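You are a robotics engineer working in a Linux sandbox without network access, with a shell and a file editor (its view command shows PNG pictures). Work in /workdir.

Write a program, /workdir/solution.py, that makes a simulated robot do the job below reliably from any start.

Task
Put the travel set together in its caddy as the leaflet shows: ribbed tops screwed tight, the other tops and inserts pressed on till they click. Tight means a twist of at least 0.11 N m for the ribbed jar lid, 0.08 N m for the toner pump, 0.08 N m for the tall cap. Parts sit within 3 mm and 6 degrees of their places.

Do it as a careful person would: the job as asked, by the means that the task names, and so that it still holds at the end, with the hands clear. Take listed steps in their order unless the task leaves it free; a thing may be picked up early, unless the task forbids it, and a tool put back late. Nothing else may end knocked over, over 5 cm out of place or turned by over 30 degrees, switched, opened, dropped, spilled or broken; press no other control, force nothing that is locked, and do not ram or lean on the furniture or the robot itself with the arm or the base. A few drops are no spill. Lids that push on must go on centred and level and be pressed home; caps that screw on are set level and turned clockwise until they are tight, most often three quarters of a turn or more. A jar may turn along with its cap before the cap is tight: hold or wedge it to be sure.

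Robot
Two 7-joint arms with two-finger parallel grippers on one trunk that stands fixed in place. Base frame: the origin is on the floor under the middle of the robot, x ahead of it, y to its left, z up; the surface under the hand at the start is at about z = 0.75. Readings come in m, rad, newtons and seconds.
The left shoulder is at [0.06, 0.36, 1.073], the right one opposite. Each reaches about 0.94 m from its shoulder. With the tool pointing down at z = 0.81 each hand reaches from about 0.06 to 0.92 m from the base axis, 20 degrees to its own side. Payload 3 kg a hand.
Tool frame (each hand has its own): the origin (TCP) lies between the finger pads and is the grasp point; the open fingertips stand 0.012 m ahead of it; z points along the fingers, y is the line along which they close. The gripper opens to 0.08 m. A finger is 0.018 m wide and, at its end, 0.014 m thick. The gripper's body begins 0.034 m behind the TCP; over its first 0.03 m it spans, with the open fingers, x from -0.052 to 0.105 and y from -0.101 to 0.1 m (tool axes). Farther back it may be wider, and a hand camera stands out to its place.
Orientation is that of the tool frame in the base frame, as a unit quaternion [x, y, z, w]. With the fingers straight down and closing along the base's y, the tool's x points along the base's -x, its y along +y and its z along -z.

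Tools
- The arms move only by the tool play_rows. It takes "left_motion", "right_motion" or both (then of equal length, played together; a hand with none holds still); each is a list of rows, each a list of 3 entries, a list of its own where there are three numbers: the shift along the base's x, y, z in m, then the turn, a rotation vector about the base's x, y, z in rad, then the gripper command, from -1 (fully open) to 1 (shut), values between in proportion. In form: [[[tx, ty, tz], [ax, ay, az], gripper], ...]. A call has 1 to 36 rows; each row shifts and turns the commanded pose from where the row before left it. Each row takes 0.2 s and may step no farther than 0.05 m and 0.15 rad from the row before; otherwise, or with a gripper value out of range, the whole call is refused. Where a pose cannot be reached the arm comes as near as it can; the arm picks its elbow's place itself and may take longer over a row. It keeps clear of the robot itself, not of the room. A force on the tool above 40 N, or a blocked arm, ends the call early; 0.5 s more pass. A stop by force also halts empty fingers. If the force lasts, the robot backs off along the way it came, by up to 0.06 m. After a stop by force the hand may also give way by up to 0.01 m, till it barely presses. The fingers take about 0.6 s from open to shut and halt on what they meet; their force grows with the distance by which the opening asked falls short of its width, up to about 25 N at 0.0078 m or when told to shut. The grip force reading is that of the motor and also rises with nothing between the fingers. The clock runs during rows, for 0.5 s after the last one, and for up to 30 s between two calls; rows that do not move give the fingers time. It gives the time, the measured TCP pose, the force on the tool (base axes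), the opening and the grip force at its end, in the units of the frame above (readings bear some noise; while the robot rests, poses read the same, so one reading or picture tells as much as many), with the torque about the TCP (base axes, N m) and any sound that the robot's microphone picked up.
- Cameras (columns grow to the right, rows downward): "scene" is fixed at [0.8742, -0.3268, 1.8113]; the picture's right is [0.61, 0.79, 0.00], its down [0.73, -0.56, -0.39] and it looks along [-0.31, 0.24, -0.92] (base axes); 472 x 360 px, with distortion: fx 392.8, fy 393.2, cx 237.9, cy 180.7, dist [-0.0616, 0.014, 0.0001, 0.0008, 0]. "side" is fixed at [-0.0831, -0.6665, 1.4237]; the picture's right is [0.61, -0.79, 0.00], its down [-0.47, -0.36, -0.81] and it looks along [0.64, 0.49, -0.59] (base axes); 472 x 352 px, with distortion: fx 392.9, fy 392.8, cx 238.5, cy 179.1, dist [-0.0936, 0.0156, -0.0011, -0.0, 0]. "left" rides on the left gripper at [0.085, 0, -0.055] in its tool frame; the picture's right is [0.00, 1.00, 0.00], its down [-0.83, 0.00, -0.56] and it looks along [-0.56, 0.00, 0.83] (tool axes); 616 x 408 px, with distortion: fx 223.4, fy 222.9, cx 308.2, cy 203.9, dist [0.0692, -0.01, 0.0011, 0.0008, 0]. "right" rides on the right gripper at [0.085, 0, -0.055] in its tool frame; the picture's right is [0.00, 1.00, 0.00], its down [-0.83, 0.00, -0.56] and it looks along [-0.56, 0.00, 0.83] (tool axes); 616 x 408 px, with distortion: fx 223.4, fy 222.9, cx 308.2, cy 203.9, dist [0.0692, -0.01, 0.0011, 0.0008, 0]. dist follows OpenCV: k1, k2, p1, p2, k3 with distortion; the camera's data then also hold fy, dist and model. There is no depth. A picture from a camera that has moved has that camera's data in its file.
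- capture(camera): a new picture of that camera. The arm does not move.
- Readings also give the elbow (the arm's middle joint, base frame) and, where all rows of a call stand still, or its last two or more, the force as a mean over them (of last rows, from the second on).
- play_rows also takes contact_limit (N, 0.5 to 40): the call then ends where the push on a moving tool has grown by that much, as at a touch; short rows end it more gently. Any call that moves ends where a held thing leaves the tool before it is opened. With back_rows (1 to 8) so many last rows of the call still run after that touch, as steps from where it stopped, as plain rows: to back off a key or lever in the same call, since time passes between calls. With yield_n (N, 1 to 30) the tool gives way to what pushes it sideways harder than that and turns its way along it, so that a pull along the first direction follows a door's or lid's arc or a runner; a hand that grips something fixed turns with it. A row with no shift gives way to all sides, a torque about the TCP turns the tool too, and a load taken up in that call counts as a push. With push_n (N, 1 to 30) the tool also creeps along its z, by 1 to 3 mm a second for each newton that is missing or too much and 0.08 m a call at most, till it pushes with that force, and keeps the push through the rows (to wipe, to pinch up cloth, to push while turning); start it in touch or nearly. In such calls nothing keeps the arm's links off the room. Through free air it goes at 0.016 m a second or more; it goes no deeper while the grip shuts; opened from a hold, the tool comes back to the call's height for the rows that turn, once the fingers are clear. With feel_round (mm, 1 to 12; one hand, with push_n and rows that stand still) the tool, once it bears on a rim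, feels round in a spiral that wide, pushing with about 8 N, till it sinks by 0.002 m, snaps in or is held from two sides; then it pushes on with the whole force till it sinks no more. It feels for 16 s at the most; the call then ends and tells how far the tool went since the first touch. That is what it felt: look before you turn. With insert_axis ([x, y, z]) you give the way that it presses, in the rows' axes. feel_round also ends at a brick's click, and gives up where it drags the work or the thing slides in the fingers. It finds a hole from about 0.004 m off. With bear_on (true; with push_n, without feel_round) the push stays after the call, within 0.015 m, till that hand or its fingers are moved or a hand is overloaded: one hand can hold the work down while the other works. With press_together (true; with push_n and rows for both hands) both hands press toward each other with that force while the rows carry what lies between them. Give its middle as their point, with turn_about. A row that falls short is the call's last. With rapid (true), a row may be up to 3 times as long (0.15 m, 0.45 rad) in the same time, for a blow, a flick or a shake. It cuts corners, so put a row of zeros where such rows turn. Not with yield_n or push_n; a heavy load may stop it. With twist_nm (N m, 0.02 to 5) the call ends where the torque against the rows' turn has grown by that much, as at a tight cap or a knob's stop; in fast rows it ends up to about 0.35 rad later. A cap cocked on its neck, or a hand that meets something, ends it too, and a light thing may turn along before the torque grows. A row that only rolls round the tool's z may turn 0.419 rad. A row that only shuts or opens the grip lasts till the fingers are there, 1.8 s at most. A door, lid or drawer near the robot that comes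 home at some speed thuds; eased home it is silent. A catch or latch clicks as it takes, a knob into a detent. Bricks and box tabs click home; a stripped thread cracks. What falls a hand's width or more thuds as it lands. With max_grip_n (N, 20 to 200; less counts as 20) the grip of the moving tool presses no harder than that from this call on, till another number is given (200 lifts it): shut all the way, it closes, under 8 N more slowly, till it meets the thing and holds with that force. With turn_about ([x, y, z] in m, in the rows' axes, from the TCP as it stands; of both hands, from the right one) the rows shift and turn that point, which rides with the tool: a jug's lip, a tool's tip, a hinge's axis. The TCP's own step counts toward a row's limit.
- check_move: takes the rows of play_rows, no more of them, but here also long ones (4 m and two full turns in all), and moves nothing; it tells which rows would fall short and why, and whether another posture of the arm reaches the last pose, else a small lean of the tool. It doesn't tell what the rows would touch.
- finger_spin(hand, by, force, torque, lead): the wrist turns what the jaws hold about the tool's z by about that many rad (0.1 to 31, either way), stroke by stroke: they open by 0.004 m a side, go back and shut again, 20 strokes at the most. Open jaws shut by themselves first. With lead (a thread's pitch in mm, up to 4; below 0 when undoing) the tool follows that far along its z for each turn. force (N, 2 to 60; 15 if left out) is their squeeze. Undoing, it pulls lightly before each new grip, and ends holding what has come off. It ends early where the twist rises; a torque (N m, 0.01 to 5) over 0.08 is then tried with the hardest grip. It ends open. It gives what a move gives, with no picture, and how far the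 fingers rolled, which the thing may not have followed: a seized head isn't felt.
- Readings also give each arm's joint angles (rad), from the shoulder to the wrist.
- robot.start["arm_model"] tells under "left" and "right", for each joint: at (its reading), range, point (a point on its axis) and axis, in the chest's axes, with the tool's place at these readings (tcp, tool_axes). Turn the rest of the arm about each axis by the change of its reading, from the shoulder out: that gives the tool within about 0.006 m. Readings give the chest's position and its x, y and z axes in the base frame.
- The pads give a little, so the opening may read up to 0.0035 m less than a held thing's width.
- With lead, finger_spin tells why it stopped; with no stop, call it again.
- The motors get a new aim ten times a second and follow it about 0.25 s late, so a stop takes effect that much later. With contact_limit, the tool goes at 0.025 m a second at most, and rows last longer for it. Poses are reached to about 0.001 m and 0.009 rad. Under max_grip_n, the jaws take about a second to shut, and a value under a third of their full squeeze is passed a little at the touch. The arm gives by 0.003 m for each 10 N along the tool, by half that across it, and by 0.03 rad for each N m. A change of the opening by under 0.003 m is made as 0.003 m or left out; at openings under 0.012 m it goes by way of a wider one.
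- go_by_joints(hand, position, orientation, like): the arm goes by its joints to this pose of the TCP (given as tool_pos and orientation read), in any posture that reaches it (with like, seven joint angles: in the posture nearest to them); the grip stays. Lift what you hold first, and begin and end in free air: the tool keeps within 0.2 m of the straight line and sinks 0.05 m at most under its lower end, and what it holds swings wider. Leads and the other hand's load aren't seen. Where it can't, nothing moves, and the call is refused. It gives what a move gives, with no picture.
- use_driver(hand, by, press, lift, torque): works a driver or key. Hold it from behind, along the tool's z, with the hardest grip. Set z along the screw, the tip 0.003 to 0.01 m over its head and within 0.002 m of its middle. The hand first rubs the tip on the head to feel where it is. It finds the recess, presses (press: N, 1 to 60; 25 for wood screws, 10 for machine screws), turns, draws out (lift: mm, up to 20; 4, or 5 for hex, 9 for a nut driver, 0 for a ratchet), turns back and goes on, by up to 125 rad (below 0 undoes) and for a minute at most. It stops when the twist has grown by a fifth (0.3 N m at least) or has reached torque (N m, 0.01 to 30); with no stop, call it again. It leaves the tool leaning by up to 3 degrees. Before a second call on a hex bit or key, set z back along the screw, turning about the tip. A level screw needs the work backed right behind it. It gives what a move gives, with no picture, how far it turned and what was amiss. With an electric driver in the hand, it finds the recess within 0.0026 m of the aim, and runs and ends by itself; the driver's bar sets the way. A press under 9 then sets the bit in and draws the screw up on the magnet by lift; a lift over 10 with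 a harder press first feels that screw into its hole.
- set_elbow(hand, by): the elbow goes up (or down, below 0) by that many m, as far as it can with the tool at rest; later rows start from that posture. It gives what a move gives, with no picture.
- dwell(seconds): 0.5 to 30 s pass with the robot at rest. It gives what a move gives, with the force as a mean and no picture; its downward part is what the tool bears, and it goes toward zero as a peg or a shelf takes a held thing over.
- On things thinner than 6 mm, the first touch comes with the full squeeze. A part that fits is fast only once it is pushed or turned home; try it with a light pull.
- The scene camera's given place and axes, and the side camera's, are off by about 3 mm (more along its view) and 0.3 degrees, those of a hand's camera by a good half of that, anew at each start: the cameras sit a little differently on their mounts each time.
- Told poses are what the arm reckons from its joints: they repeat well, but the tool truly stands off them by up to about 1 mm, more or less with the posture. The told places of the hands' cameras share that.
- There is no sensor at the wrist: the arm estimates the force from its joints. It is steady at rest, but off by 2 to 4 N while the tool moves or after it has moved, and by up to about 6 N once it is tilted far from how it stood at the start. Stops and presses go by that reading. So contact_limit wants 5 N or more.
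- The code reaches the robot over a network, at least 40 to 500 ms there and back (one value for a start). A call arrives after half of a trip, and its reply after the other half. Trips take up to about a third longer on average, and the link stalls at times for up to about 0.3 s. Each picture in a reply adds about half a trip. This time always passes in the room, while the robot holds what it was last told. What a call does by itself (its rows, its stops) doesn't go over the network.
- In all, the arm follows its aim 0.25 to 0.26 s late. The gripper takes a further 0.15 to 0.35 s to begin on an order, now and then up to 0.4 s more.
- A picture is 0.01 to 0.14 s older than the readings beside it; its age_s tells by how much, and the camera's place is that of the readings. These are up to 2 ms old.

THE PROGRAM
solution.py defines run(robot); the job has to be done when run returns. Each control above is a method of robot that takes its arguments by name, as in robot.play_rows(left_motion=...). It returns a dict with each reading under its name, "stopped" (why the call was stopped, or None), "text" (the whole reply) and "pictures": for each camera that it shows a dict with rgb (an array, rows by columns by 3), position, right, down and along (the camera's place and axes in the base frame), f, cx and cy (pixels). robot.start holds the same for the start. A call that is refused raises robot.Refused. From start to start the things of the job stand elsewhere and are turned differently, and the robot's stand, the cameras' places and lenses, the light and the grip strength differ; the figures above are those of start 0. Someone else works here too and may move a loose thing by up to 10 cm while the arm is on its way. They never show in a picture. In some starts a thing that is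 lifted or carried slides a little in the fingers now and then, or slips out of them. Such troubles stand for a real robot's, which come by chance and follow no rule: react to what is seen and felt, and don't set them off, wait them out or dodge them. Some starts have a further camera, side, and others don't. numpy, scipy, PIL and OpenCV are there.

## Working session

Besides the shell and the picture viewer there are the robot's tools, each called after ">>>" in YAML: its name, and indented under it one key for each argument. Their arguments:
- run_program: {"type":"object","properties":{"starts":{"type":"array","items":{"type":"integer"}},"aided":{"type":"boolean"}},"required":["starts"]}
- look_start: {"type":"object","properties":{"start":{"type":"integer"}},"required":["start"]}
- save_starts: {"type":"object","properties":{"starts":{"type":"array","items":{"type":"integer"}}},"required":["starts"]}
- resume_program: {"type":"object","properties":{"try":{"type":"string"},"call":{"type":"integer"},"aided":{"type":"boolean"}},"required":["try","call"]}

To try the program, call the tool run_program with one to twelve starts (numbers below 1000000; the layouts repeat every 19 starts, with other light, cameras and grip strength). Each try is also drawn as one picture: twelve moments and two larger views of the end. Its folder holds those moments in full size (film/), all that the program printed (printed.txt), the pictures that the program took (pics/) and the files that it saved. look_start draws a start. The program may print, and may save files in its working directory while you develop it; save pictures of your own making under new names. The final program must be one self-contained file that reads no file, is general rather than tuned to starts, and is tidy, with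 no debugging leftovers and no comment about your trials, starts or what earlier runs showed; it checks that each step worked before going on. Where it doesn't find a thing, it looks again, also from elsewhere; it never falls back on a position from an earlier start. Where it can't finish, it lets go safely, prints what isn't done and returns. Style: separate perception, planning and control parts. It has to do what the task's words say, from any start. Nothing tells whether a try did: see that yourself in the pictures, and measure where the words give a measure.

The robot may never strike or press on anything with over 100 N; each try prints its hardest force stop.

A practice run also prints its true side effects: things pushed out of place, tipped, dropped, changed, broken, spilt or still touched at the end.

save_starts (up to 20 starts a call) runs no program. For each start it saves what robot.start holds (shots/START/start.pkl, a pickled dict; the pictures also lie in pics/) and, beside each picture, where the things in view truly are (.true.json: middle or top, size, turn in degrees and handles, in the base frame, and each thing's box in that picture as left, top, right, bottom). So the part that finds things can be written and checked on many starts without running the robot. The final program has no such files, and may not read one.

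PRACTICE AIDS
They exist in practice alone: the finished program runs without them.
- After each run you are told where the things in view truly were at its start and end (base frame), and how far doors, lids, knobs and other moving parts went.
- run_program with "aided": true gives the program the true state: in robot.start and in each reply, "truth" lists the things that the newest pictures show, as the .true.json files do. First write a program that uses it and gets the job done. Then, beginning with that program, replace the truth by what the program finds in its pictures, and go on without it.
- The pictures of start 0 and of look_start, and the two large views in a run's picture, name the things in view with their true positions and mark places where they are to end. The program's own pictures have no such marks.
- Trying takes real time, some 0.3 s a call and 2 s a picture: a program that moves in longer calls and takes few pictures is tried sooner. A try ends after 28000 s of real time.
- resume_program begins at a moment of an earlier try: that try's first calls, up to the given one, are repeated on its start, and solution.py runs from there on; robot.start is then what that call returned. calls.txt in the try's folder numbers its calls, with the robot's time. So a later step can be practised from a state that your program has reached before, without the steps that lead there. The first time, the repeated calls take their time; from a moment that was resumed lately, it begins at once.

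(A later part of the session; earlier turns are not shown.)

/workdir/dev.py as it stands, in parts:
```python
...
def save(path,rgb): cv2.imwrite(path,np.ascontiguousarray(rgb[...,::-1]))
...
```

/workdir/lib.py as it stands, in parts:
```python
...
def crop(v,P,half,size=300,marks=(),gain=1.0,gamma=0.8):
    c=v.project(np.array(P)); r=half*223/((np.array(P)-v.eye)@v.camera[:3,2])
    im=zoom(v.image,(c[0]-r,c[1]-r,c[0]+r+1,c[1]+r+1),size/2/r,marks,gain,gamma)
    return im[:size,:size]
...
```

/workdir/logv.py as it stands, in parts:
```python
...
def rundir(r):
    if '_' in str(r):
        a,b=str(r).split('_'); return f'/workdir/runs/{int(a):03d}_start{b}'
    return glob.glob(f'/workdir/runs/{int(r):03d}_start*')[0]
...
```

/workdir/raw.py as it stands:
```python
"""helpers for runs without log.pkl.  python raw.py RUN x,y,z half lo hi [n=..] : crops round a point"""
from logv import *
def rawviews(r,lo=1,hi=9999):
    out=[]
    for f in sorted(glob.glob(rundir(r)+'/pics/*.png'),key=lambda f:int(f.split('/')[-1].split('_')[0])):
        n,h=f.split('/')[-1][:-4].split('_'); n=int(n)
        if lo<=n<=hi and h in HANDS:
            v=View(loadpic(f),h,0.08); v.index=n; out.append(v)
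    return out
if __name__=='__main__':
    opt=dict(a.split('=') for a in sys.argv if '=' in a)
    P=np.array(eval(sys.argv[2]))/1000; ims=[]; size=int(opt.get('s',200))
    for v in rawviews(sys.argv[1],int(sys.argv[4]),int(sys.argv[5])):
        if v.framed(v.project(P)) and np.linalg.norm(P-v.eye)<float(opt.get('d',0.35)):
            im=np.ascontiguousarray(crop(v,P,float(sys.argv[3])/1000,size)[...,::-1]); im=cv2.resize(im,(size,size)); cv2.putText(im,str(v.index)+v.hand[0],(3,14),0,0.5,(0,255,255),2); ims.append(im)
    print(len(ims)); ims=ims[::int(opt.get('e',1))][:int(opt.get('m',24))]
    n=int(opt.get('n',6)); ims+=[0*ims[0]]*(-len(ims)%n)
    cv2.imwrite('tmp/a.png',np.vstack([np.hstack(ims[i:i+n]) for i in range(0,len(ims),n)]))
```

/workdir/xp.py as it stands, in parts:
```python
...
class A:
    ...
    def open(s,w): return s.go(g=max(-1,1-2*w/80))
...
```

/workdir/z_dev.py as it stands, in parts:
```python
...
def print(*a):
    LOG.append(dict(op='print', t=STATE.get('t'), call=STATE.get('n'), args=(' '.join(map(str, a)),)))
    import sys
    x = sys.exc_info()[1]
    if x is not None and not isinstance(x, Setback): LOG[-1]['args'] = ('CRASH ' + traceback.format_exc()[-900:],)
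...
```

View /workdir/runs/043_start209/film.png

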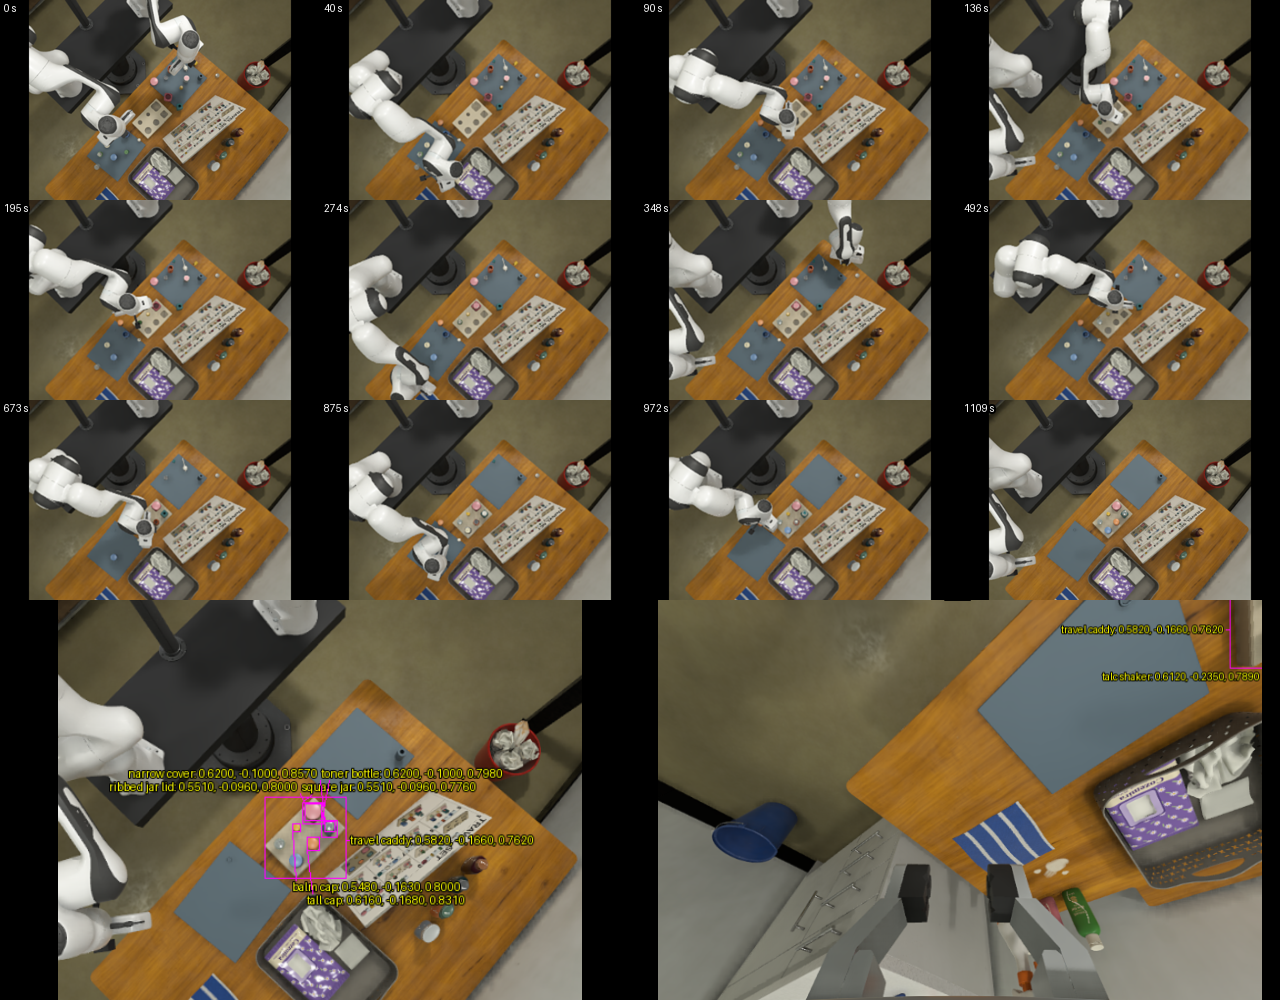

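```bash
cd /workdir; python - <<'EOF'
from PIL import Image
import glob
ims=[]
for f in sorted(glob.glob('runs/043_start209/film/*.png')):
    im=Image.open(f); ims.append(im)
print(ims[0].size)
W,H=ims[0].size; s=W/524
out=Image.new('RGB',(1280,640))
for i,k in enumerate([0,2,3,4,5,7,9,11]):
    out.paste(ims[k].crop([int(x*s) for x in (110,190,300,380)]).resize((320,320),Image.LANCZOS),(i%4*320,i//4*320))
out.save('tmp/b.png')
EOF
python raw.py 43_209 545,-232,800 45 1 9999 d=0.3 e=3 m=24
```

```text
(640, 400)
52
```

View /workdir/tmp/b.png

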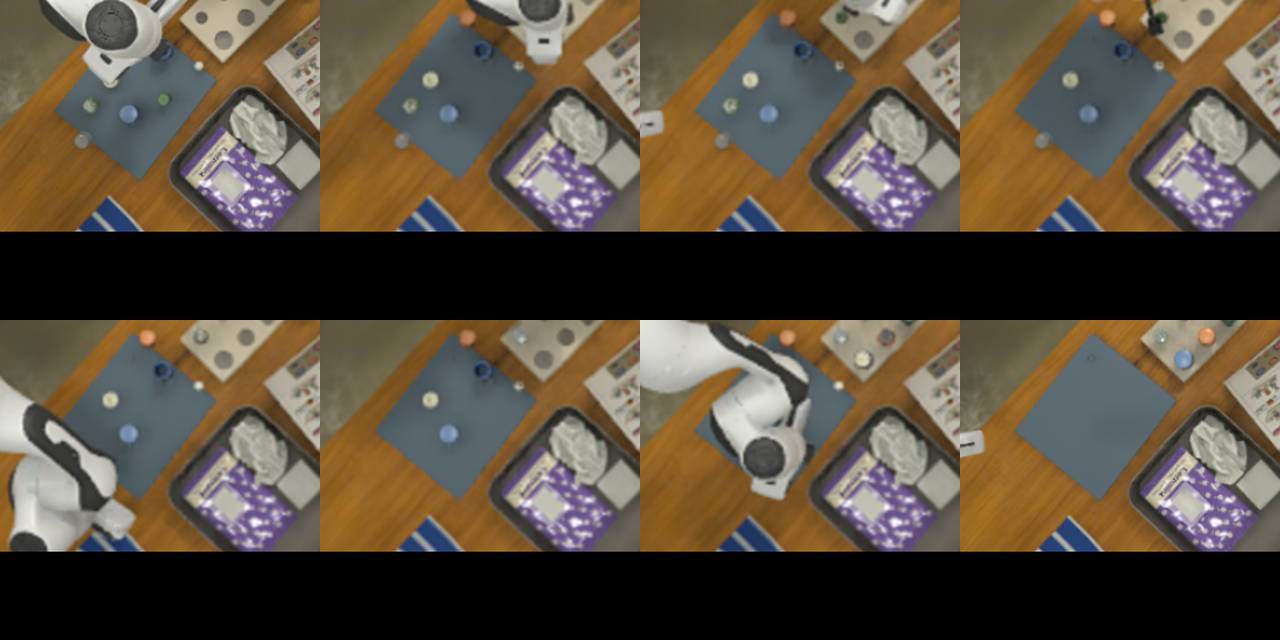

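View /workdir/tmp/a.png

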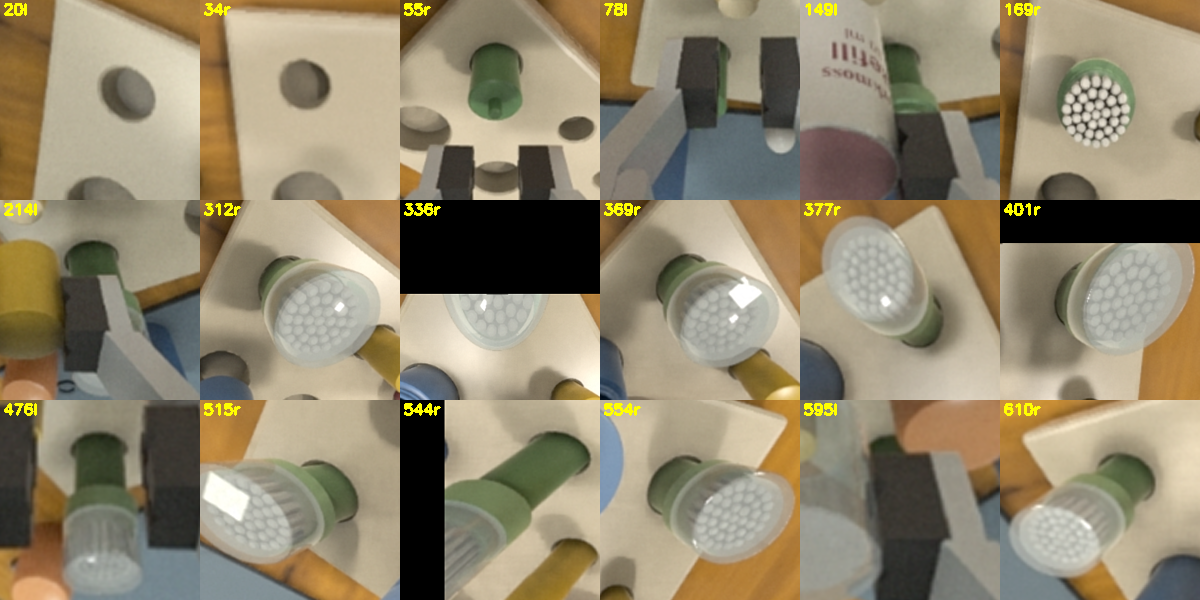

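```bash
cd /workdir; cat > t_end.py <<'EOF'
"""the last hand pictures of the caddy in each try of a run: python t_end.py RUN start:x,y ..."""
from raw import *
ims=[]
for a in sys.argv[2:]:
    s,p=a.split(':'); P=np.array([*eval(p),800])/1000
    fs=sorted(glob.glob(rundir(sys.argv[1]+'_'+s)+'/pics/*.png'),key=lambda f:int(f.split('/')[-1].split('_')[0]))
    v=rawviews(sys.argv[1]+'_'+s,int(fs[-3].split('/')[-1].split('_')[0]))[-1]
    im=np.ascontiguousarray(crop(v,P,0.125,330)[...,::-1]); im=cv2.resize(im,(330,330)); cv2.putText(im,s,(3,16),0,0.6,(0,255,255),2); ims.append(im)
ims+=[0*ims[0]]*(-len(ims)%4)
cv2.imwrite('tmp/c.png',np.vstack([np.hstack(ims[i:i+4]) for i in range(0,len(ims),4)]))
EOF
python t_end.py 43 200:552,-72 201:583,-79 202:631,67 203:358,-70 204:597,-121 205:646,-153 206:592,-20 207:491,-14 208:579,-83 209:582,-166 210:503,-48 211:556,-103
python raw.py 43_209 616,-168,828 30 470 600 d=0.3 m=12; cp tmp/a.png tmp/b.png; python raw.py 43_203 392,-71,828 30 520 720 d=0.3 m=12 e=2; python -c "
import cv2,numpy as np
cv2.imwrite('tmp/a.png',np.vstack([cv2.imread('tmp/b.png'),cv2.imread('tmp/a.png')]))"
```

```text
13
15
```

View /workdir/tmp/c.png

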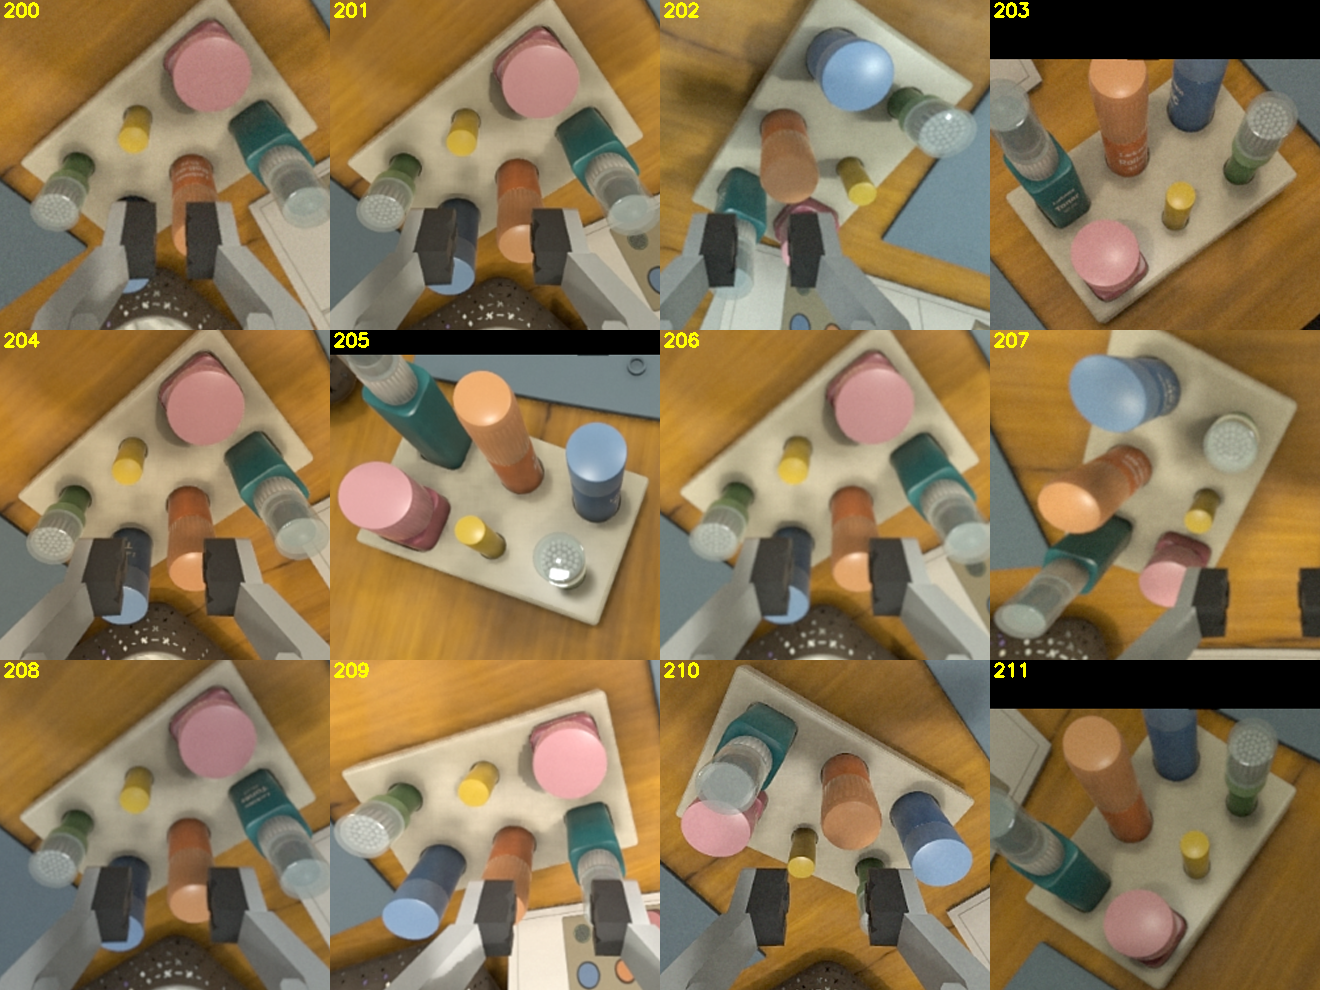

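View /workdir/tmp/a.png

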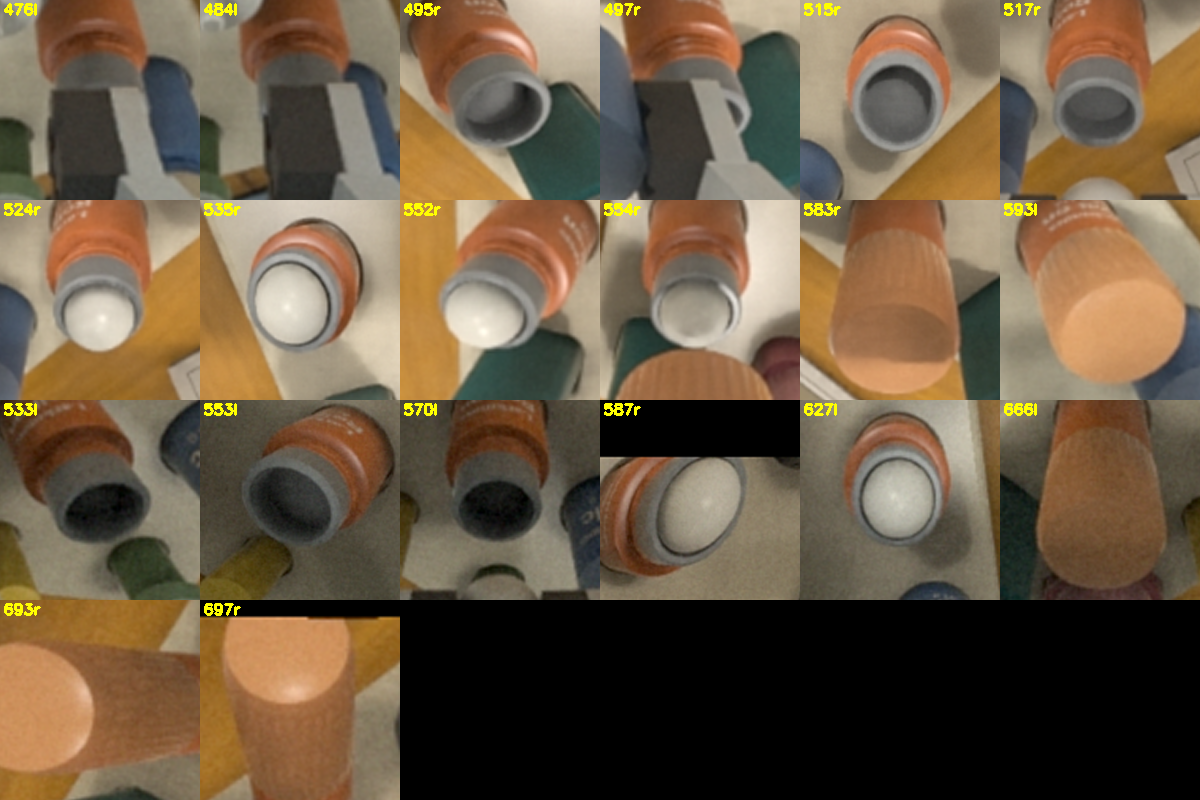

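>>> run_program:
  starts: [212,213,214,215,216,217,218,219,220,221,222,223]

```text
start 212: the program ran to its end; ended at 1767 s after 776 calls; force stops 0; side effects: none; picture: runs/044_start212/film.png
truly, at the start (base frame, m): travel caddy middle [0.49, -0.116, 0.762], turned 117.0 degrees; square jar middle [0.484, 0.093, 0.776], turned 155.0 degrees; cream refill middle [0.435, 0.169, 0.779], turned 167.0 degrees; toner bottle middle [0.609, 0.207, 0.798], turned 175.0 degrees; lip balm middle [0.503, 0.194, 0.781], turned -37.0 degrees; roller bottle middle [0.583, 0.15, 0.788], turned -90.0 degrees; roller ball middle [0.46, -0.269, 0.766], turned 12.0 degrees; talc shaker middle [0.577, -0.288, 0.789], turned 24.0 degrees; brush handle middle [0.544, -0.358, 0.783], turned 49.0 degrees; ribbed jar lid middle [0.415, 0.073, 0.767], turned -90.0 degrees; toner pump middle [0.526, 0.269, 0.769], turned 20.0 degrees; pump button middle [0.41, 0.21, 0.763], turned -90.0 degrees; narrow cover middle [0.637, 0.089, 0.764], turned -99.0 degrees; balm cap middle [0.483, 0.286, 0.767], turned 89.0 degrees; ball holder middle [0.563, 0.099, 0.766], turned 82.0 degrees; tall cap middle [0.395, -0.427, 0.774], turned -29.0 degrees
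truly, at the end (base frame, m): travel caddy middle [0.492, -0.115, 0.762], turned 117.0 degrees; square jar middle [0.554, -0.16, 0.776], turned 117.0 degrees; cream refill middle [0.555, -0.16, 0.783], turned 141.0 degrees; toner bottle middle [0.494, -0.191, 0.798], turned 117.0 degrees; lip balm middle [0.523, -0.099, 0.781], turned -76.0 degrees; roller bottle middle [0.462, -0.13, 0.788], turned 143.0 degrees; roller ball middle [0.463, -0.13, 0.833], turned -82.0 degrees; talc shaker middle [0.432, -0.07, 0.789], turned 72.0 degrees; brush handle middle [0.492, -0.039, 0.783], turned 116.0 degrees; ribbed jar lid middle [0.554, -0.16, 0.8], turned 153.0 degrees; toner pump middle [0.494, -0.191, 0.815], turned -18.0 degrees; pump button middle [0.494, -0.191, 0.857], turned -115.0 degrees; narrow cover middle [0.494, -0.191, 0.857], turned -70.0 degrees; balm cap middle [0.523, -0.099, 0.8], turned 90.0 degrees; ball holder middle [0.462, -0.13, 0.823], turned -61.0 degrees; tall cap middle [0.462, -0.13, 0.831], turned -150.0 degrees
Setback: the wide cover slipped out of the fingers.
Setback: the wide cover is not quite where it seemed to be.
Setback: the wide cover is upside down.
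Setback: the wide cover is not quite where it seemed to be.
Setback: the wide cover is not quite where it seemed to be.
Setback: the wide cover is upside down.
Setback: the wide cover is not quite where it seemed to be.
Setback: the wide cover is not quite where it seemed to be.
The travel set is complete.

start 213: the program ran to its end; ended at 1241 s after 558 calls; force stops 0; side effects: none; picture: runs/044_start213/film.png
truly, at the start (base frame, m): travel caddy middle [0.627, -0.022, 0.762], turned -91.0 degrees; square jar middle [0.578, 0.125, 0.776], turned -84.0 degrees; cream refill middle [0.615, 0.306, 0.779], turned 85.0 degrees; toner bottle middle [0.674, 0.101, 0.786], turned -92.0 degrees; lip balm middle [0.639, 0.26, 0.781], turned 169.0 degrees; roller bottle middle [0.712, 0.245, 0.788], turned 110.0 degrees; roller ball middle [0.529, -0.298, 0.766], turned 88.0 degrees; talc shaker middle [0.699, -0.232, 0.789], turned -173.0 degrees; brush handle middle [0.529, -0.147, 0.762], turned 54.0 degrees; ribbed jar lid middle [0.531, 0.227, 0.767], turned 96.0 degrees; toner pump middle [0.721, 0.356, 0.769], turned 132.0 degrees; pump button middle [0.543, 0.281, 0.763], turned -176.0 degrees; narrow cover middle [0.506, 0.393, 0.768], turned -102.0 degrees; balm cap middle [0.622, 0.385, 0.767], turned 154.0 degrees; ball holder middle [0.566, 0.338, 0.766], turned 179.0 degrees; tall cap middle [0.493, -0.166, 0.773], turned -143.0 degrees
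truly, at the end (base frame, m): travel caddy middle [0.626, -0.024, 0.762], turned -92.0 degrees; square jar middle [0.595, 0.045, 0.776], turned -92.0 degrees; cream refill middle [0.595, 0.046, 0.783], turned 42.0 degrees; toner bottle middle [0.662, 0.042, 0.798], turned -92.0 degrees; lip balm middle [0.593, -0.023, 0.781], turned 125.0 degrees; roller bottle middle [0.661, -0.026, 0.788], turned -30.0 degrees; roller ball middle [0.661, -0.026, 0.833], turned 53.0 degrees; talc shaker middle [0.658, -0.094, 0.789], turned -159.0 degrees; brush handle middle [0.59, -0.09, 0.783], turned 158.0 degrees; ribbed jar lid middle [0.595, 0.045, 0.8], turned -18.0 degrees; toner pump middle [0.662, 0.042, 0.815], turned -92.0 degrees; pump button middle [0.662, 0.042, 0.857], turned 133.0 degrees; narrow cover middle [0.662, 0.042, 0.857], turned -87.0 degrees; balm cap middle [0.593, -0.023, 0.8], turned 96.0 degrees; ball holder middle [0.661, -0.026, 0.823], turned 39.0 degrees; tall cap middle [0.661, -0.026, 0.831], turned -101.0 degrees
The travel set is complete.

start 214: the program ran to its end; ended at 1170 s after 536 calls; force stops 0; side effects: none; picture: runs/044_start214/film.png
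truly, at the start (base frame, m): travel caddy middle [0.603, -0.186, 0.762], turned -73.0 degrees; square jar middle [0.607, 0.009, 0.776], turned 76.0 degrees; cream refill middle [0.547, 0.092, 0.779], turned -168.0 degrees; toner bottle middle [0.709, 0.067, 0.798], turned 163.0 degrees; lip balm middle [0.694, 0.17, 0.781], turned 88.0 degrees; roller bottle middle [0.585, 0.178, 0.788], turned -36.0 degrees; roller ball middle [0.53, -0.341, 0.766], turned 145.0 degrees; talc shaker middle [0.497, -0.413, 0.789], turned -120.0 degrees; brush handle middle [0.55, -0.499, 0.783], turned -163.0 degrees; ribbed jar lid middle [0.515, 0.023, 0.767], turned -90.0 degrees; toner pump middle [0.714, 0.22, 0.769], turned 78.0 degrees; pump button middle [0.649, 0.159, 0.763], turned -59.0 degrees; narrow cover middle [0.477, 0.202, 0.768], turned 75.0 degrees; balm cap middle [0.665, 0.248, 0.767], turned 151.0 degrees; ball holder middle [0.595, 0.1, 0.766], turned -90.0 degrees; tall cap middle [0.687, -0.493, 0.774], turned -108.0 degrees
truly, at the end (base frame, m): travel caddy middle [0.604, -0.187, 0.762], turned -75.0 degrees; square jar middle [0.553, -0.131, 0.776], turned 105.0 degrees; cream refill middle [0.554, -0.131, 0.783], turned -180.0 degrees; toner bottle middle [0.619, -0.113, 0.798], turned -164.0 degrees; lip balm middle [0.572, -0.196, 0.781], turned 84.0 degrees; roller bottle middle [0.637, -0.177, 0.788], turned -163.0 degrees; roller ball middle [0.638, -0.177, 0.833], turned 52.0 degrees; talc shaker middle [0.655, -0.244, 0.789], turned -124.0 degrees; brush handle middle [0.589, -0.261, 0.783], turned -127.0 degrees; ribbed jar lid middle [0.553, -0.131, 0.8], turned 162.0 degrees; toner pump middle [0.619, -0.113, 0.815], turned -167.0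 degrees; pump button middle [0.619, -0.113, 0.857], turned -57.0 degrees; narrow cover middle [0.619, -0.113, 0.857], turned 48.0 degrees; balm cap middle [0.572, -0.196, 0.8], turned 127.0 degrees; ball holder middle [0.637, -0.177, 0.823], turned 148.0 degrees; tall cap middle [0.637, -0.177, 0.831], turned 109.0 degrees
Setback: the cream refill is not quite where it seemed to be.
The travel set is complete.

start 215: the program ran to its end; ended at 1319 s after 562 calls; force stops 0; side effects: none; picture: runs/044_start215/film.png
truly, at the start (base frame, m): travel caddy middle [0.494, -0.01, 0.762], turned -83.0 degrees; square jar middle [0.5, 0.215, 0.776], turned -8.0 degrees; cream refill middle [0.502, 0.151, 0.779], turned 23.0 degrees; toner bottle middle [0.575, 0.19, 0.798], turned -92.0 degrees; lip balm middle [0.568, 0.331, 0.781], turned -17.0 degrees; roller bottle middle [0.562, 0.242, 0.788], turned 97.0 degrees; roller ball middle [0.53, -0.352, 0.766], turned -17.0 degrees; talc shaker middle [0.549, -0.13, 0.783], turned 12.0 degrees; brush handle middle [0.609, -0.154, 0.777], turned 173.0 degrees; ribbed jar lid middle [0.403, 0.162, 0.767], turned -152.0 degrees; toner pump middle [0.501, 0.422, 0.763], turned -55.0 degrees; pump button middle [0.609, 0.322, 0.763], turned 116.0 degrees; narrow cover middle [0.636, 0.387, 0.763], turned 85.0 degrees; balm cap middle [0.619, 0.121, 0.761], turned -131.0 degrees; ball holder middle [0.514, 0.318, 0.766], turned 77.0 degrees; tall cap middle [0.392, -0.194, 0.774], turned -52.0 degrees
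truly, at the end (base frame, m): travel caddy middle [0.491, -0.011, 0.762], turned -87.0 degrees; square jar middle [0.454, 0.055, 0.776], turned 4.0 degrees; cream refill middle [0.454, 0.056, 0.783], turned 11.0 degrees; toner bottle middle [0.522, 0.059, 0.798], turned -88.0 degrees; lip balm middle [0.458, -0.013, 0.781], turned -63.0 degrees; roller bottle middle [0.526, -0.009, 0.788], turned -50.0 degrees; roller ball middle [0.526, -0.009, 0.833], turned -1.0 degrees; talc shaker middle [0.53, -0.077, 0.789], turned -5.0 degrees; brush handle middle [0.462, -0.081, 0.783], turned 173.0 degrees; ribbed jar lid middle [0.454, 0.055, 0.8], turned 115.0 degrees; toner pump middle [0.522, 0.059, 0.815], turned -79.0 degrees; pump button middle [0.522, 0.059, 0.857], turned 75.0 degrees; narrow cover middle [0.522, 0.059, 0.857], turned -135.0 degrees; balm cap middle [0.458, -0.013, 0.8], turned -166.0 degrees; ball holder middle [0.526, -0.009, 0.823], turned -62.0 degrees; tall cap middle [0.526, -0.009, 0.831], turned 155.0 degrees
Setback: the wide cover is not quite where it seemed to be.
Setback: the wide cover is not quite where it seemed to be.
The travel set is complete.

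start 216: the program ran to its end; ended at 970 s after 500 calls; force stops 0; side effects: none; picture: runs/044_start216/film.png
truly, at the start (base frame, m): travel caddy middle [0.562, -0.118, 0.762], turned -134.0 degrees; square jar middle [0.451, 0.206, 0.776], turned 111.0 degrees; cream refill middle [0.443, 0.138, 0.779], turned -91.0 degrees; toner bottle middle [0.615, 0.064, 0.798], turned -91.0 degrees; lip balm middle [0.539, 0.188, 0.781], turned -157.0 degrees; roller bottle middle [0.646, 0.155, 0.788], turned 8.0 degrees; roller ball middle [0.589, -0.316, 0.766], turned 60.0 degrees; talc shaker middle [0.657, -0.347, 0.789], turned 73.0 degrees; brush handle middle [0.6, -0.371, 0.783], turned 104.0 degrees; ribbed jar lid middle [0.513, 0.061, 0.767], turned 121.0 degrees; toner pump middle [0.65, 0.325, 0.763], turned 85.0 degrees; pump button middle [0.564, 0.226, 0.763], turned 123.0 degrees; narrow cover middle [0.418, 0.304, 0.766], turned -66.0 degrees; balm cap middle [0.506, 0.281, 0.767], turned 59.0 degrees; ball holder middle [0.559, 0.134, 0.766], turned 168.0 degrees; tall cap middle [0.523, -0.375, 0.774], turned 39.0 degrees
truly, at the end (base frame, m): travel caddy middle [0.562, -0.118, 0.762], turned -136.0 degrees; square jar middle [0.587, -0.046, 0.776], turned 45.0 degrees; cream refill middle [0.587, -0.047, 0.783], turned -116.0 degrees; toner bottle middle [0.634, -0.096, 0.798], turned -137.0 degrees; lip balm middle [0.538, -0.095, 0.781], turned -170.0 degrees; roller bottle middle [0.586, -0.143, 0.788], turned -160.0 degrees; talc shaker middle [0.536, -0.19, 0.789], turned 56.0 degrees; brush handle middle [0.49, -0.141, 0.783], turned 142.0 degrees; ribbed jar lid middle [0.587, -0.046, 0.8], turned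 45.0 degrees; toner pump middle [0.634, -0.096, 0.815], turned -156.0 degrees; pump button middle [0.634, -0.096, 0.857], turned 158.0 degrees; narrow cover middle [0.634, -0.096, 0.857], turned -111.0 degrees; balm cap middle [0.538, -0.095, 0.8], turned -9.0 degrees; ball holder middle [0.586, -0.143, 0.823], turned 33.0 degrees; tall cap middle [0.586, -0.143, 0.831], turned -138.0 degrees; talc sifter middle [0.536, -0.19, 0.824], turned -45.0 degrees
The travel set is complete.

start 217: the program ran to its end; ended at 1217 s after 543 calls; force stops 0; side effects: none; picture: runs/044_start217/film.png
truly, at the start (base frame, m): travel caddy middle [0.548, -0.129, 0.762], turned -91.0 degrees; square jar middle [0.487, 0.053, 0.776], turned 111.0 degrees; cream refill middle [0.398, 0.17, 0.779], turned -158.0 degrees; toner bottle middle [0.567, 0.085, 0.798], turned -88.0 degrees; lip balm middle [0.548, 0.194, 0.781], turned 152.0 degrees; roller bottle middle [0.466, 0.167, 0.788], turned 113.0 degrees; roller ball middle [0.473, -0.304, 0.766], turned -14.0 degrees; talc shaker middle [0.459, -0.455, 0.789], turned 121.0 degrees; brush handle middle [0.517, -0.272, 0.783], turned 107.0 degrees; ribbed jar lid middle [0.4, 0.079, 0.767], turned -88.0 degrees; toner pump middle [0.569, 0.328, 0.763], turned 71.0 degrees; pump button middle [0.407, 0.224, 0.763], turned -143.0 degrees; narrow cover middle [0.424, 0.329, 0.763], turned 2.0 degrees; balm cap middle [0.512, 0.272, 0.767], turned 44.0 degrees; ball holder middle [0.565, 0.014, 0.76], turned -6.0 degrees; tall cap middle [0.535, -0.353, 0.774], turned 82.0 degrees
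truly, at the end (base frame, m): travel caddy middle [0.548, -0.129, 0.762], turned -92.0 degrees; square jar middle [0.517, -0.06, 0.776], turned 179.0 degrees; cream refill middle [0.517, -0.059, 0.783], turned -177.0 degrees; toner bottle middle [0.585, -0.061, 0.798], turned -93.0 degrees; lip balm middle [0.515, -0.128, 0.781], turned 129.0 degrees; roller bottle middle [0.582, -0.131, 0.788], turned -46.0 degrees; roller ball middle [0.582, -0.13, 0.833], turned -75.0 degrees; talc shaker middle [0.579, -0.198, 0.789], turned 126.0 degrees; brush handle middle [0.512, -0.195, 0.783], turned 122.0 degrees; ribbed jar lid middle [0.517, -0.06, 0.8], turned 163.0 degrees; toner pump middle [0.585, -0.061, 0.815], turned 40.0 degrees; pump button middle [0.585, -0.061, 0.857], turned 161.0 degrees; narrow cover middle [0.585, -0.061, 0.857], turned 127.0 degrees; balm cap middle [0.515, -0.128, 0.8], turned 95.0 degrees; ball holder middle [0.582, -0.131, 0.823], turned -121.0 degrees; tall cap middle [0.582, -0.131, 0.831], turned -113.0 degrees
Setback: the brush head has slid in the fingers.
Setback: the brush head slipped out of the fingers.
The travel set is complete.

start 218: the program ran to its end; ended at 1075 s after 545 calls; force stops 0; side effects: none; picture: runs/044_start218/film.png
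truly, at the start (base frame, m): travel caddy middle [0.553, -0.082, 0.762], turned -100.0 degrees; square jar middle [0.565, 0.183, 0.776], turned 176.0 degrees; cream refill middle [0.544, 0.097, 0.779], turned 144.0 degrees; toner bottle middle [0.641, 0.284, 0.798], turned -77.0 degrees; lip balm middle [0.528, 0.266, 0.781], turned -116.0 degrees; roller bottle middle [0.704, 0.247, 0.768], turned -87.0 degrees; roller ball middle [0.509, -0.23, 0.766], turned 162.0 degrees; talc shaker middle [0.53, -0.287, 0.789], turned -141.0 degrees; brush handle middle [0.607, -0.397, 0.783], turned -87.0 degrees; ribbed jar lid middle [0.435, 0.088, 0.766], turned 96.0 degrees; toner pump middle [0.59, 0.338, 0.769], turned -95.0 degrees; pump button middle [0.577, 0.265, 0.763], turned -3.0 degrees; narrow cover middle [0.414, 0.322, 0.766], turned 166.0 degrees; balm cap middle [0.492, 0.335, 0.767], turned -50.0 degrees; ball holder middle [0.455, 0.256, 0.766], turned -73.0 degrees; tall cap middle [0.436, -0.277, 0.774], turned -63.0 degrees
truly, at the end (base frame, m): travel caddy middle [0.553, -0.083, 0.762], turned -101.0 degrees; square jar middle [0.533, -0.01, 0.776], turned 169.0 degrees; cream refill middle [0.533, -0.01, 0.783], turned 137.0 degrees; toner bottle middle [0.601, -0.022, 0.798], turned -101.0 degrees; lip balm middle [0.52, -0.076, 0.781], turned -140.0 degrees; roller bottle middle [0.587, -0.09, 0.788], turned 108.0 degrees; talc shaker middle [0.574, -0.156, 0.789], turned -142.0 degrees; brush handle middle [0.507, -0.143, 0.783], turned -44.0 degrees; ribbed jar lid middle [0.533, -0.01, 0.8], turned -8.0 degrees; toner pump middle [0.601, -0.022, 0.815], turned -21.0 degrees; pump button middle [0.601, -0.022, 0.857], turned 1.0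 degrees; narrow cover middle [0.601, -0.022, 0.857], turned 143.0 degrees; balm cap middle [0.52, -0.076, 0.8], turned -74.0 degrees; ball holder middle [0.587, -0.089, 0.823], turned 127.0 degrees; tall cap middle [0.587, -0.089, 0.831], turned 145.0 degrees; talc cap middle [0.574, -0.156, 0.826], turned -91.0 degrees
The travel set is complete.

start 219: the program ran to its end; ended at 3250 s after 1343 calls; force stops 0; side effects: none; picture: runs/044_start219/film.png
truly, at the start (base frame, m): travel caddy middle [0.55, -0.071, 0.762], turned -89.0 degrees; square jar middle [0.5, 0.123, 0.776], turned -90.0 degrees; cream refill middle [0.427, 0.213, 0.779], turned -135.0 degrees; toner bottle middle [0.594, 0.086, 0.798], turned 96.0 degrees; lip balm middle [0.529, 0.061, 0.775], turned 39.0 degrees; roller bottle middle [0.58, 0.181, 0.788], turned 33.0 degrees; roller ball middle [0.499, -0.316, 0.766], turned 137.0 degrees; talc shaker middle [0.555, -0.223, 0.789], turned 96.0 degrees; brush handle middle [0.57, -0.404, 0.783], turned -124.0 degrees; ribbed jar lid middle [0.404, 0.115, 0.767], turned -96.0 degrees; toner pump middle [0.616, 0.242, 0.763], turned -174.0 degrees; pump button middle [0.434, 0.275, 0.763], turned 158.0 degrees; narrow cover middle [0.533, 0.311, 0.768], turned 177.0 degrees; balm cap middle [0.414, 0.311, 0.767], turned -86.0 degrees; ball holder middle [0.521, 0.225, 0.766], turned -134.0 degrees; tall cap middle [0.394, -0.201, 0.768], turned -63.0 degrees
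truly, at the end (base frame, m): travel caddy middle [0.55, -0.072, 0.762], turned -90.0 degrees; square jar middle [0.517, -0.004, 0.776], turned -180.0 degrees; cream refill middle [0.517, -0.004, 0.783], turned -135.0 degrees; toner bottle middle [0.585, -0.005, 0.798], turned 89.0 degrees; lip balm middle [0.517, -0.071, 0.781], turned 35.0 degrees; roller bottle middle [0.584, -0.072, 0.788], turned 38.0 degrees; roller ball middle [0.499, -0.316, 0.766], turned 137.0 degrees; talc shaker middle [0.583, -0.14, 0.789], turned 99.0 degrees; brush handle middle [0.404, -0.232, 0.768], turned 77.0 degrees; ribbed jar lid middle [0.517, -0.004, 0.8], turned 145.0 degrees; toner pump middle [0.585, -0.005, 0.815], turned 32.0 degrees; pump button middle [0.585, -0.005, 0.857], turned 103.0 degrees; narrow cover middle [0.585, -0.005, 0.857], turned 137.0 degrees; balm cap middle [0.517, -0.071, 0.8], turned -78.0 degrees; ball holder middle [0.583, -0.072, 0.823], turned -144.0 degrees; tall cap middle [0.394, -0.2, 0.768], turned -63.0 degrees
Setback: the brush handle slipped out of the fingers.
Setback: the cream refill slipped out of the fingers.
Setback: the toner pump has been moved.
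Setback: the fingers did not get hold of the roller ball.
Setback: the fingers did not get hold of the roller ball.
Setback: the fingers did not get hold of the roller ball.
Setback: the fingers did not get hold of the roller ball.
Setback: the roller ball has been moved.
Setback: the fingers did not get hold of the roller ball.
Setback: the roller ball has been moved.
Not done: brush handle, brush head, wide cover, talc cap, roller ball, tall cap.

start 220: the program ran to its end; ended at 1318 s after 580 calls; force stops 0; side effects: none; picture: runs/044_start220/film.png
truly, at the start (base frame, m): travel caddy middle [0.582, -0.078, 0.762], turned -90.0 degrees; square jar middle [0.535, 0.075, 0.776], turned -62.0 degrees; cream refill middle [0.634, 0.096, 0.779], turned 65.0 degrees; toner bottle middle [0.483, 0.245, 0.798], turned 11.0 degrees; lip balm middle [0.562, 0.161, 0.781], turned 163.0 degrees; roller bottle middle [0.657, 0.185, 0.788], turned -125.0 degrees; roller ball middle [0.625, -0.344, 0.766], turned -118.0 degrees; talc shaker middle [0.645, -0.275, 0.789], turned -117.0 degrees; brush handle middle [0.572, -0.199, 0.775], turned -44.0 degrees; ribbed jar lid middle [0.465, 0.123, 0.767], turned -90.0 degrees; toner pump middle [0.641, 0.343, 0.769], turned 79.0 degrees; pump button middle [0.585, 0.196, 0.763], turned 178.0 degrees; narrow cover middle [0.562, 0.313, 0.768], turned 128.0 degrees; balm cap middle [0.508, 0.371, 0.76], turned -176.0 degrees; ball holder middle [0.566, 0.254, 0.766], turned 170.0 degrees; tall cap middle [0.446, -0.329, 0.774], turned -87.0 degrees
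truly, at the end (base frame, m): travel caddy middle [0.583, -0.079, 0.762], turned -91.0 degrees; square jar middle [0.55, -0.01, 0.776], turned -91.0 degrees; cream refill middle [0.55, -0.01, 0.783], turned 49.0 degrees; toner bottle middle [0.619, -0.012, 0.798], turned -91.0 degrees; lip balm middle [0.549, -0.078, 0.781], turned 108.0 degrees; roller bottle middle [0.617, -0.079, 0.788], turned -29.0 degrees; roller ball middle [0.617, -0.079, 0.833], turned 59.0 degrees; talc shaker middle [0.616, -0.147, 0.789], turned -114.0 degrees; brush handle middle [0.548, -0.146, 0.783], turned -102.0 degrees; ribbed jar lid middle [0.55, -0.01, 0.8], turned 155.0 degrees; toner pump middle [0.619, -0.012, 0.815], turned -162.0 degrees; pump button middle [0.619, -0.012, 0.857], turned 148.0 degrees; narrow cover middle [0.619, -0.012, 0.857], turned 130.0 degrees; balm cap middle [0.549, -0.078, 0.8], turned -24.0 degrees; ball holder middle [0.617, -0.079, 0.823], turned -81.0 degrees; tall cap middle [0.617, -0.079, 0.831], turned -45.0 degrees
Setback: the toner bottle slipped out of the fingers.
The travel set is complete.

start 221: the program ran to its end; ended at 1283 s after 554 calls; force stops 0; side effects: none; picture: runs/044_start221/film.png
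truly, at the start (base frame, m): travel caddy middle [0.63, 0.067, 0.762], turned 169.0 degrees; square jar middle [0.621, 0.205, 0.776], turned -70.0 degrees; cream refill middle [0.548, 0.315, 0.779], turned -154.0 degrees; toner bottle middle [0.712, 0.193, 0.798], turned -22.0 degrees; lip balm middle [0.664, 0.377, 0.781], turned -146.0 degrees; roller bottle middle [0.741, 0.318, 0.778], turned 60.0 degrees; roller ball middle [0.63, -0.308, 0.766], turned 160.0 degrees; talc shaker middle [0.49, -0.302, 0.789], turned 162.0 degrees; brush handle middle [0.635, -0.216, 0.783], turned -162.0 degrees; ribbed jar lid middle [0.494, 0.211, 0.767], turned -148.0 degrees; toner pump middle [0.716, 0.412, 0.763], turned -150.0 degrees; pump button middle [0.623, 0.265, 0.763], turned -153.0 degrees; narrow cover middle [0.491, 0.433, 0.768], turned -51.0 degrees; balm cap middle [0.658, 0.448, 0.767], turned -142.0 degrees; ball holder middle [0.635, 0.318, 0.766], turned -64.0 degrees; tall cap middle [0.566, -0.1, 0.768], turned -1.0 degrees
truly, at the end (base frame, m): travel caddy middle [0.631, 0.068, 0.762], turned 169.0 degrees; square jar middle [0.704, 0.088, 0.776], turned -11.0 degrees; cream refill middle [0.705, 0.088, 0.783], turned -146.0 degrees; toner bottle middle [0.691, 0.02, 0.798], turned -13.0 degrees; lip balm middle [0.638, 0.1, 0.781], turned 168.0 degrees; roller bottle middle [0.624, 0.035, 0.788], turned -19.0 degrees; talc shaker middle [0.558, 0.048, 0.789], turned -146.0 degrees; brush handle middle [0.572, 0.114, 0.783], turned -146.0 degrees; ribbed jar lid middle [0.704, 0.088, 0.8], turned 132.0 degrees; toner pump middle [0.691, 0.02, 0.815], turned -16.0 degrees; pump button middle [0.691, 0.02, 0.857], turned 161.0 degrees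; narrow cover middle [0.691, 0.02, 0.857], turned -54.0 degrees; balm cap middle [0.638, 0.1, 0.8], turned 123.0 degrees; ball holder middle [0.624, 0.035, 0.823], turned 66.0 degrees; tall cap middle [0.624, 0.035, 0.831], turned 61.0 degrees; talc sifter middle [0.558, 0.048, 0.824], turned -9.0 degrees
Setback: the brush head is not quite where it seemed to be.
Setback: the wide cover is not quite where it seemed to be.
Setback: the fingers met something on their way to the roller bottle.
Setback: the roller bottle is not quite where it seemed to be.
Setback: the roller bottle is not quite where it seemed to be.
Setback: the roller bottle is not quite where it seemed to be.
The travel set is complete.

start 222: the program ran to its end; ended at 1109 s after 583 calls; force stops 0; side effects: none; picture: runs/044_start222/film.png
truly, at the start (base frame, m): travel caddy middle [0.359, -0.069, 0.762], turned -92.0 degrees; square jar middle [0.367, 0.14, 0.776], turned -173.0 degrees; cream refill middle [0.321, 0.213, 0.779], turned 71.0 degrees; toner bottle middle [0.428, 0.12, 0.798], turned -91.0 degrees; lip balm middle [0.249, 0.166, 0.781], turned 170.0 degrees; roller bottle middle [0.406, 0.263, 0.788], turned -169.0 degrees; roller ball middle [0.251, -0.239, 0.766], turned 48.0 degrees; talc shaker middle [0.417, -0.309, 0.789], turned 142.0 degrees; brush handle middle [0.459, -0.185, 0.762], turned -177.0 degrees; ribbed jar lid middle [0.263, 0.094, 0.767], turned 52.0 degrees; toner pump middle [0.463, 0.299, 0.763], turned -152.0 degrees; pump button middle [0.299, 0.279, 0.763], turned 123.0 degrees; narrow cover middle [0.261, 0.3, 0.768], turned -92.0 degrees; balm cap middle [0.355, 0.309, 0.767], turned -113.0 degrees; ball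 holder middle [0.449, 0.193, 0.766], turned -104.0 degrees; tall cap middle [0.282, -0.375, 0.774], turned 28.0 degrees
truly, at the end (base frame, m): travel caddy middle [0.36, -0.067, 0.762], turned -92.0 degrees; square jar middle [0.328, 0.002, 0.776], turned 88.0 degrees; cream refill middle [0.328, 0.002, 0.783], turned 75.0 degrees; toner bottle middle [0.396, 0.0, 0.798], turned -92.0 degrees; lip balm middle [0.326, -0.065, 0.781], turned 167.0 degrees; roller bottle middle [0.394, -0.069, 0.788], turned -47.0 degrees; roller ball middle [0.394, -0.068, 0.833], turned -90.0 degrees; talc shaker middle [0.392, -0.136, 0.789], turned 151.0 degrees; brush handle middle [0.324, -0.134, 0.783], turned 9.0 degrees; ribbed jar lid middle [0.328, 0.002, 0.8], turned -57.0 degrees; toner pump middle [0.396, 0.0, 0.815], turned -7.0 degrees; pump button middle [0.396, 0.0, 0.857], turned 47.0 degrees; narrow cover middle [0.396, 0.0, 0.857], turned -97.0 degrees; balm cap middle [0.326, -0.065, 0.8], turned -119.0 degrees; ball holder middle [0.394, -0.069, 0.823], turned 31.0 degrees; tall cap middle [0.394, -0.069, 0.831], turned 127.0 degrees
Setback: the balm cap has been moved.
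The travel set is complete.

start 223: the program ran to its end; ended at 997 s after 515 calls; force stops 0; side effects: none; picture: runs/044_start223/film.png
truly, at the start (base frame, m): travel caddy middle [0.596, -0.121, 0.762], turned -89.0 degrees; square jar middle [0.558, 0.211, 0.776], turned -58.0 degrees; cream refill middle [0.473, 0.154, 0.779], turned 52.0 degrees; toner bottle middle [0.543, 0.101, 0.798], turned -137.0 degrees; lip balm middle [0.629, 0.204, 0.781], turned 178.0 degrees; roller bottle middle [0.613, 0.13, 0.788], turned 154.0 degrees; roller ball middle [0.647, -0.259, 0.76], turned -171.0 degrees; talc shaker middle [0.464, -0.425, 0.789], turned -101.0 degrees; brush handle middle [0.653, -0.415, 0.783], turned 54.0 degrees; ribbed jar lid middle [0.461, 0.087, 0.767], turned -94.0 degrees; toner pump middle [0.423, 0.214, 0.769], turned -127.0 degrees; pump button middle [0.456, 0.024, 0.757], turned 142.0 degrees; narrow cover middle [0.446, 0.301, 0.768], turned 63.0 degrees; balm cap middle [0.583, 0.288, 0.767], turned 130.0 degrees; ball holder middle [0.63, 0.022, 0.763], turned 125.0 degrees; tall cap middle [0.441, -0.34, 0.774], turned 80.0 degrees
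truly, at the end (base frame, m): travel caddy middle [0.597, -0.122, 0.762], turned -90.0 degrees; square jar middle [0.562, -0.053, 0.776], turned -89.0 degrees; cream refill middle [0.562, -0.054, 0.783], turned 24.0 degrees; toner bottle middle [0.63, -0.054, 0.798], turned -180.0 degrees; lip balm middle [0.563, -0.122, 0.781], turned 159.0 degrees; roller bottle middle [0.631, -0.121, 0.788], turned 0.0 degrees; talc shaker middle [0.631, -0.189, 0.789], turned -104.0 degrees; brush handle middle [0.562, -0.19, 0.783], turned 98.0 degrees; ribbed jar lid middle [0.562, -0.053, 0.8], turned 175.0 degrees; toner pump middle [0.63, -0.054, 0.815], turned -136.0 degrees; pump button middle [0.63, -0.054, 0.857], turned 145.0 degrees; narrow cover middle [0.63, -0.054, 0.857], turned 77.0 degrees; balm cap middle [0.563, -0.122, 0.8], turned 168.0 degrees; tall cap middle [0.631, -0.121, 0.831], turned -151.0 degrees; talc cap middle [0.631, -0.189, 0.826], turned 8.0 degrees; brush head middle [0.562, -0.19, 0.814], turned 34.0 degrees
The travel set is complete.
```

```bash
cd /workdir; cmp solution.py tmp/final_B.py && echo same; cat runs/044_start219/printed.txt; ls runs/044_start219/pics/*.png | wc -l
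```

```text
same
Setback: the brush handle slipped out of the fingers.
Setback: the cream refill slipped out of the fingers.
Setback: the toner pump has been moved.
Setback: the fingers did not get hold of the roller ball.
Setback: the fingers did not get hold of the roller ball.
Setback: the fingers did not get hold of the roller ball.
Setback: the fingers did not get hold of the roller ball.
Setback: the roller ball has been moved.
Setback: the fingers did not get hold of the roller ball.
Setback: the roller ball has been moved.
Not done: brush handle, brush head, wide cover, talc cap, roller ball, tall cap.
496
```

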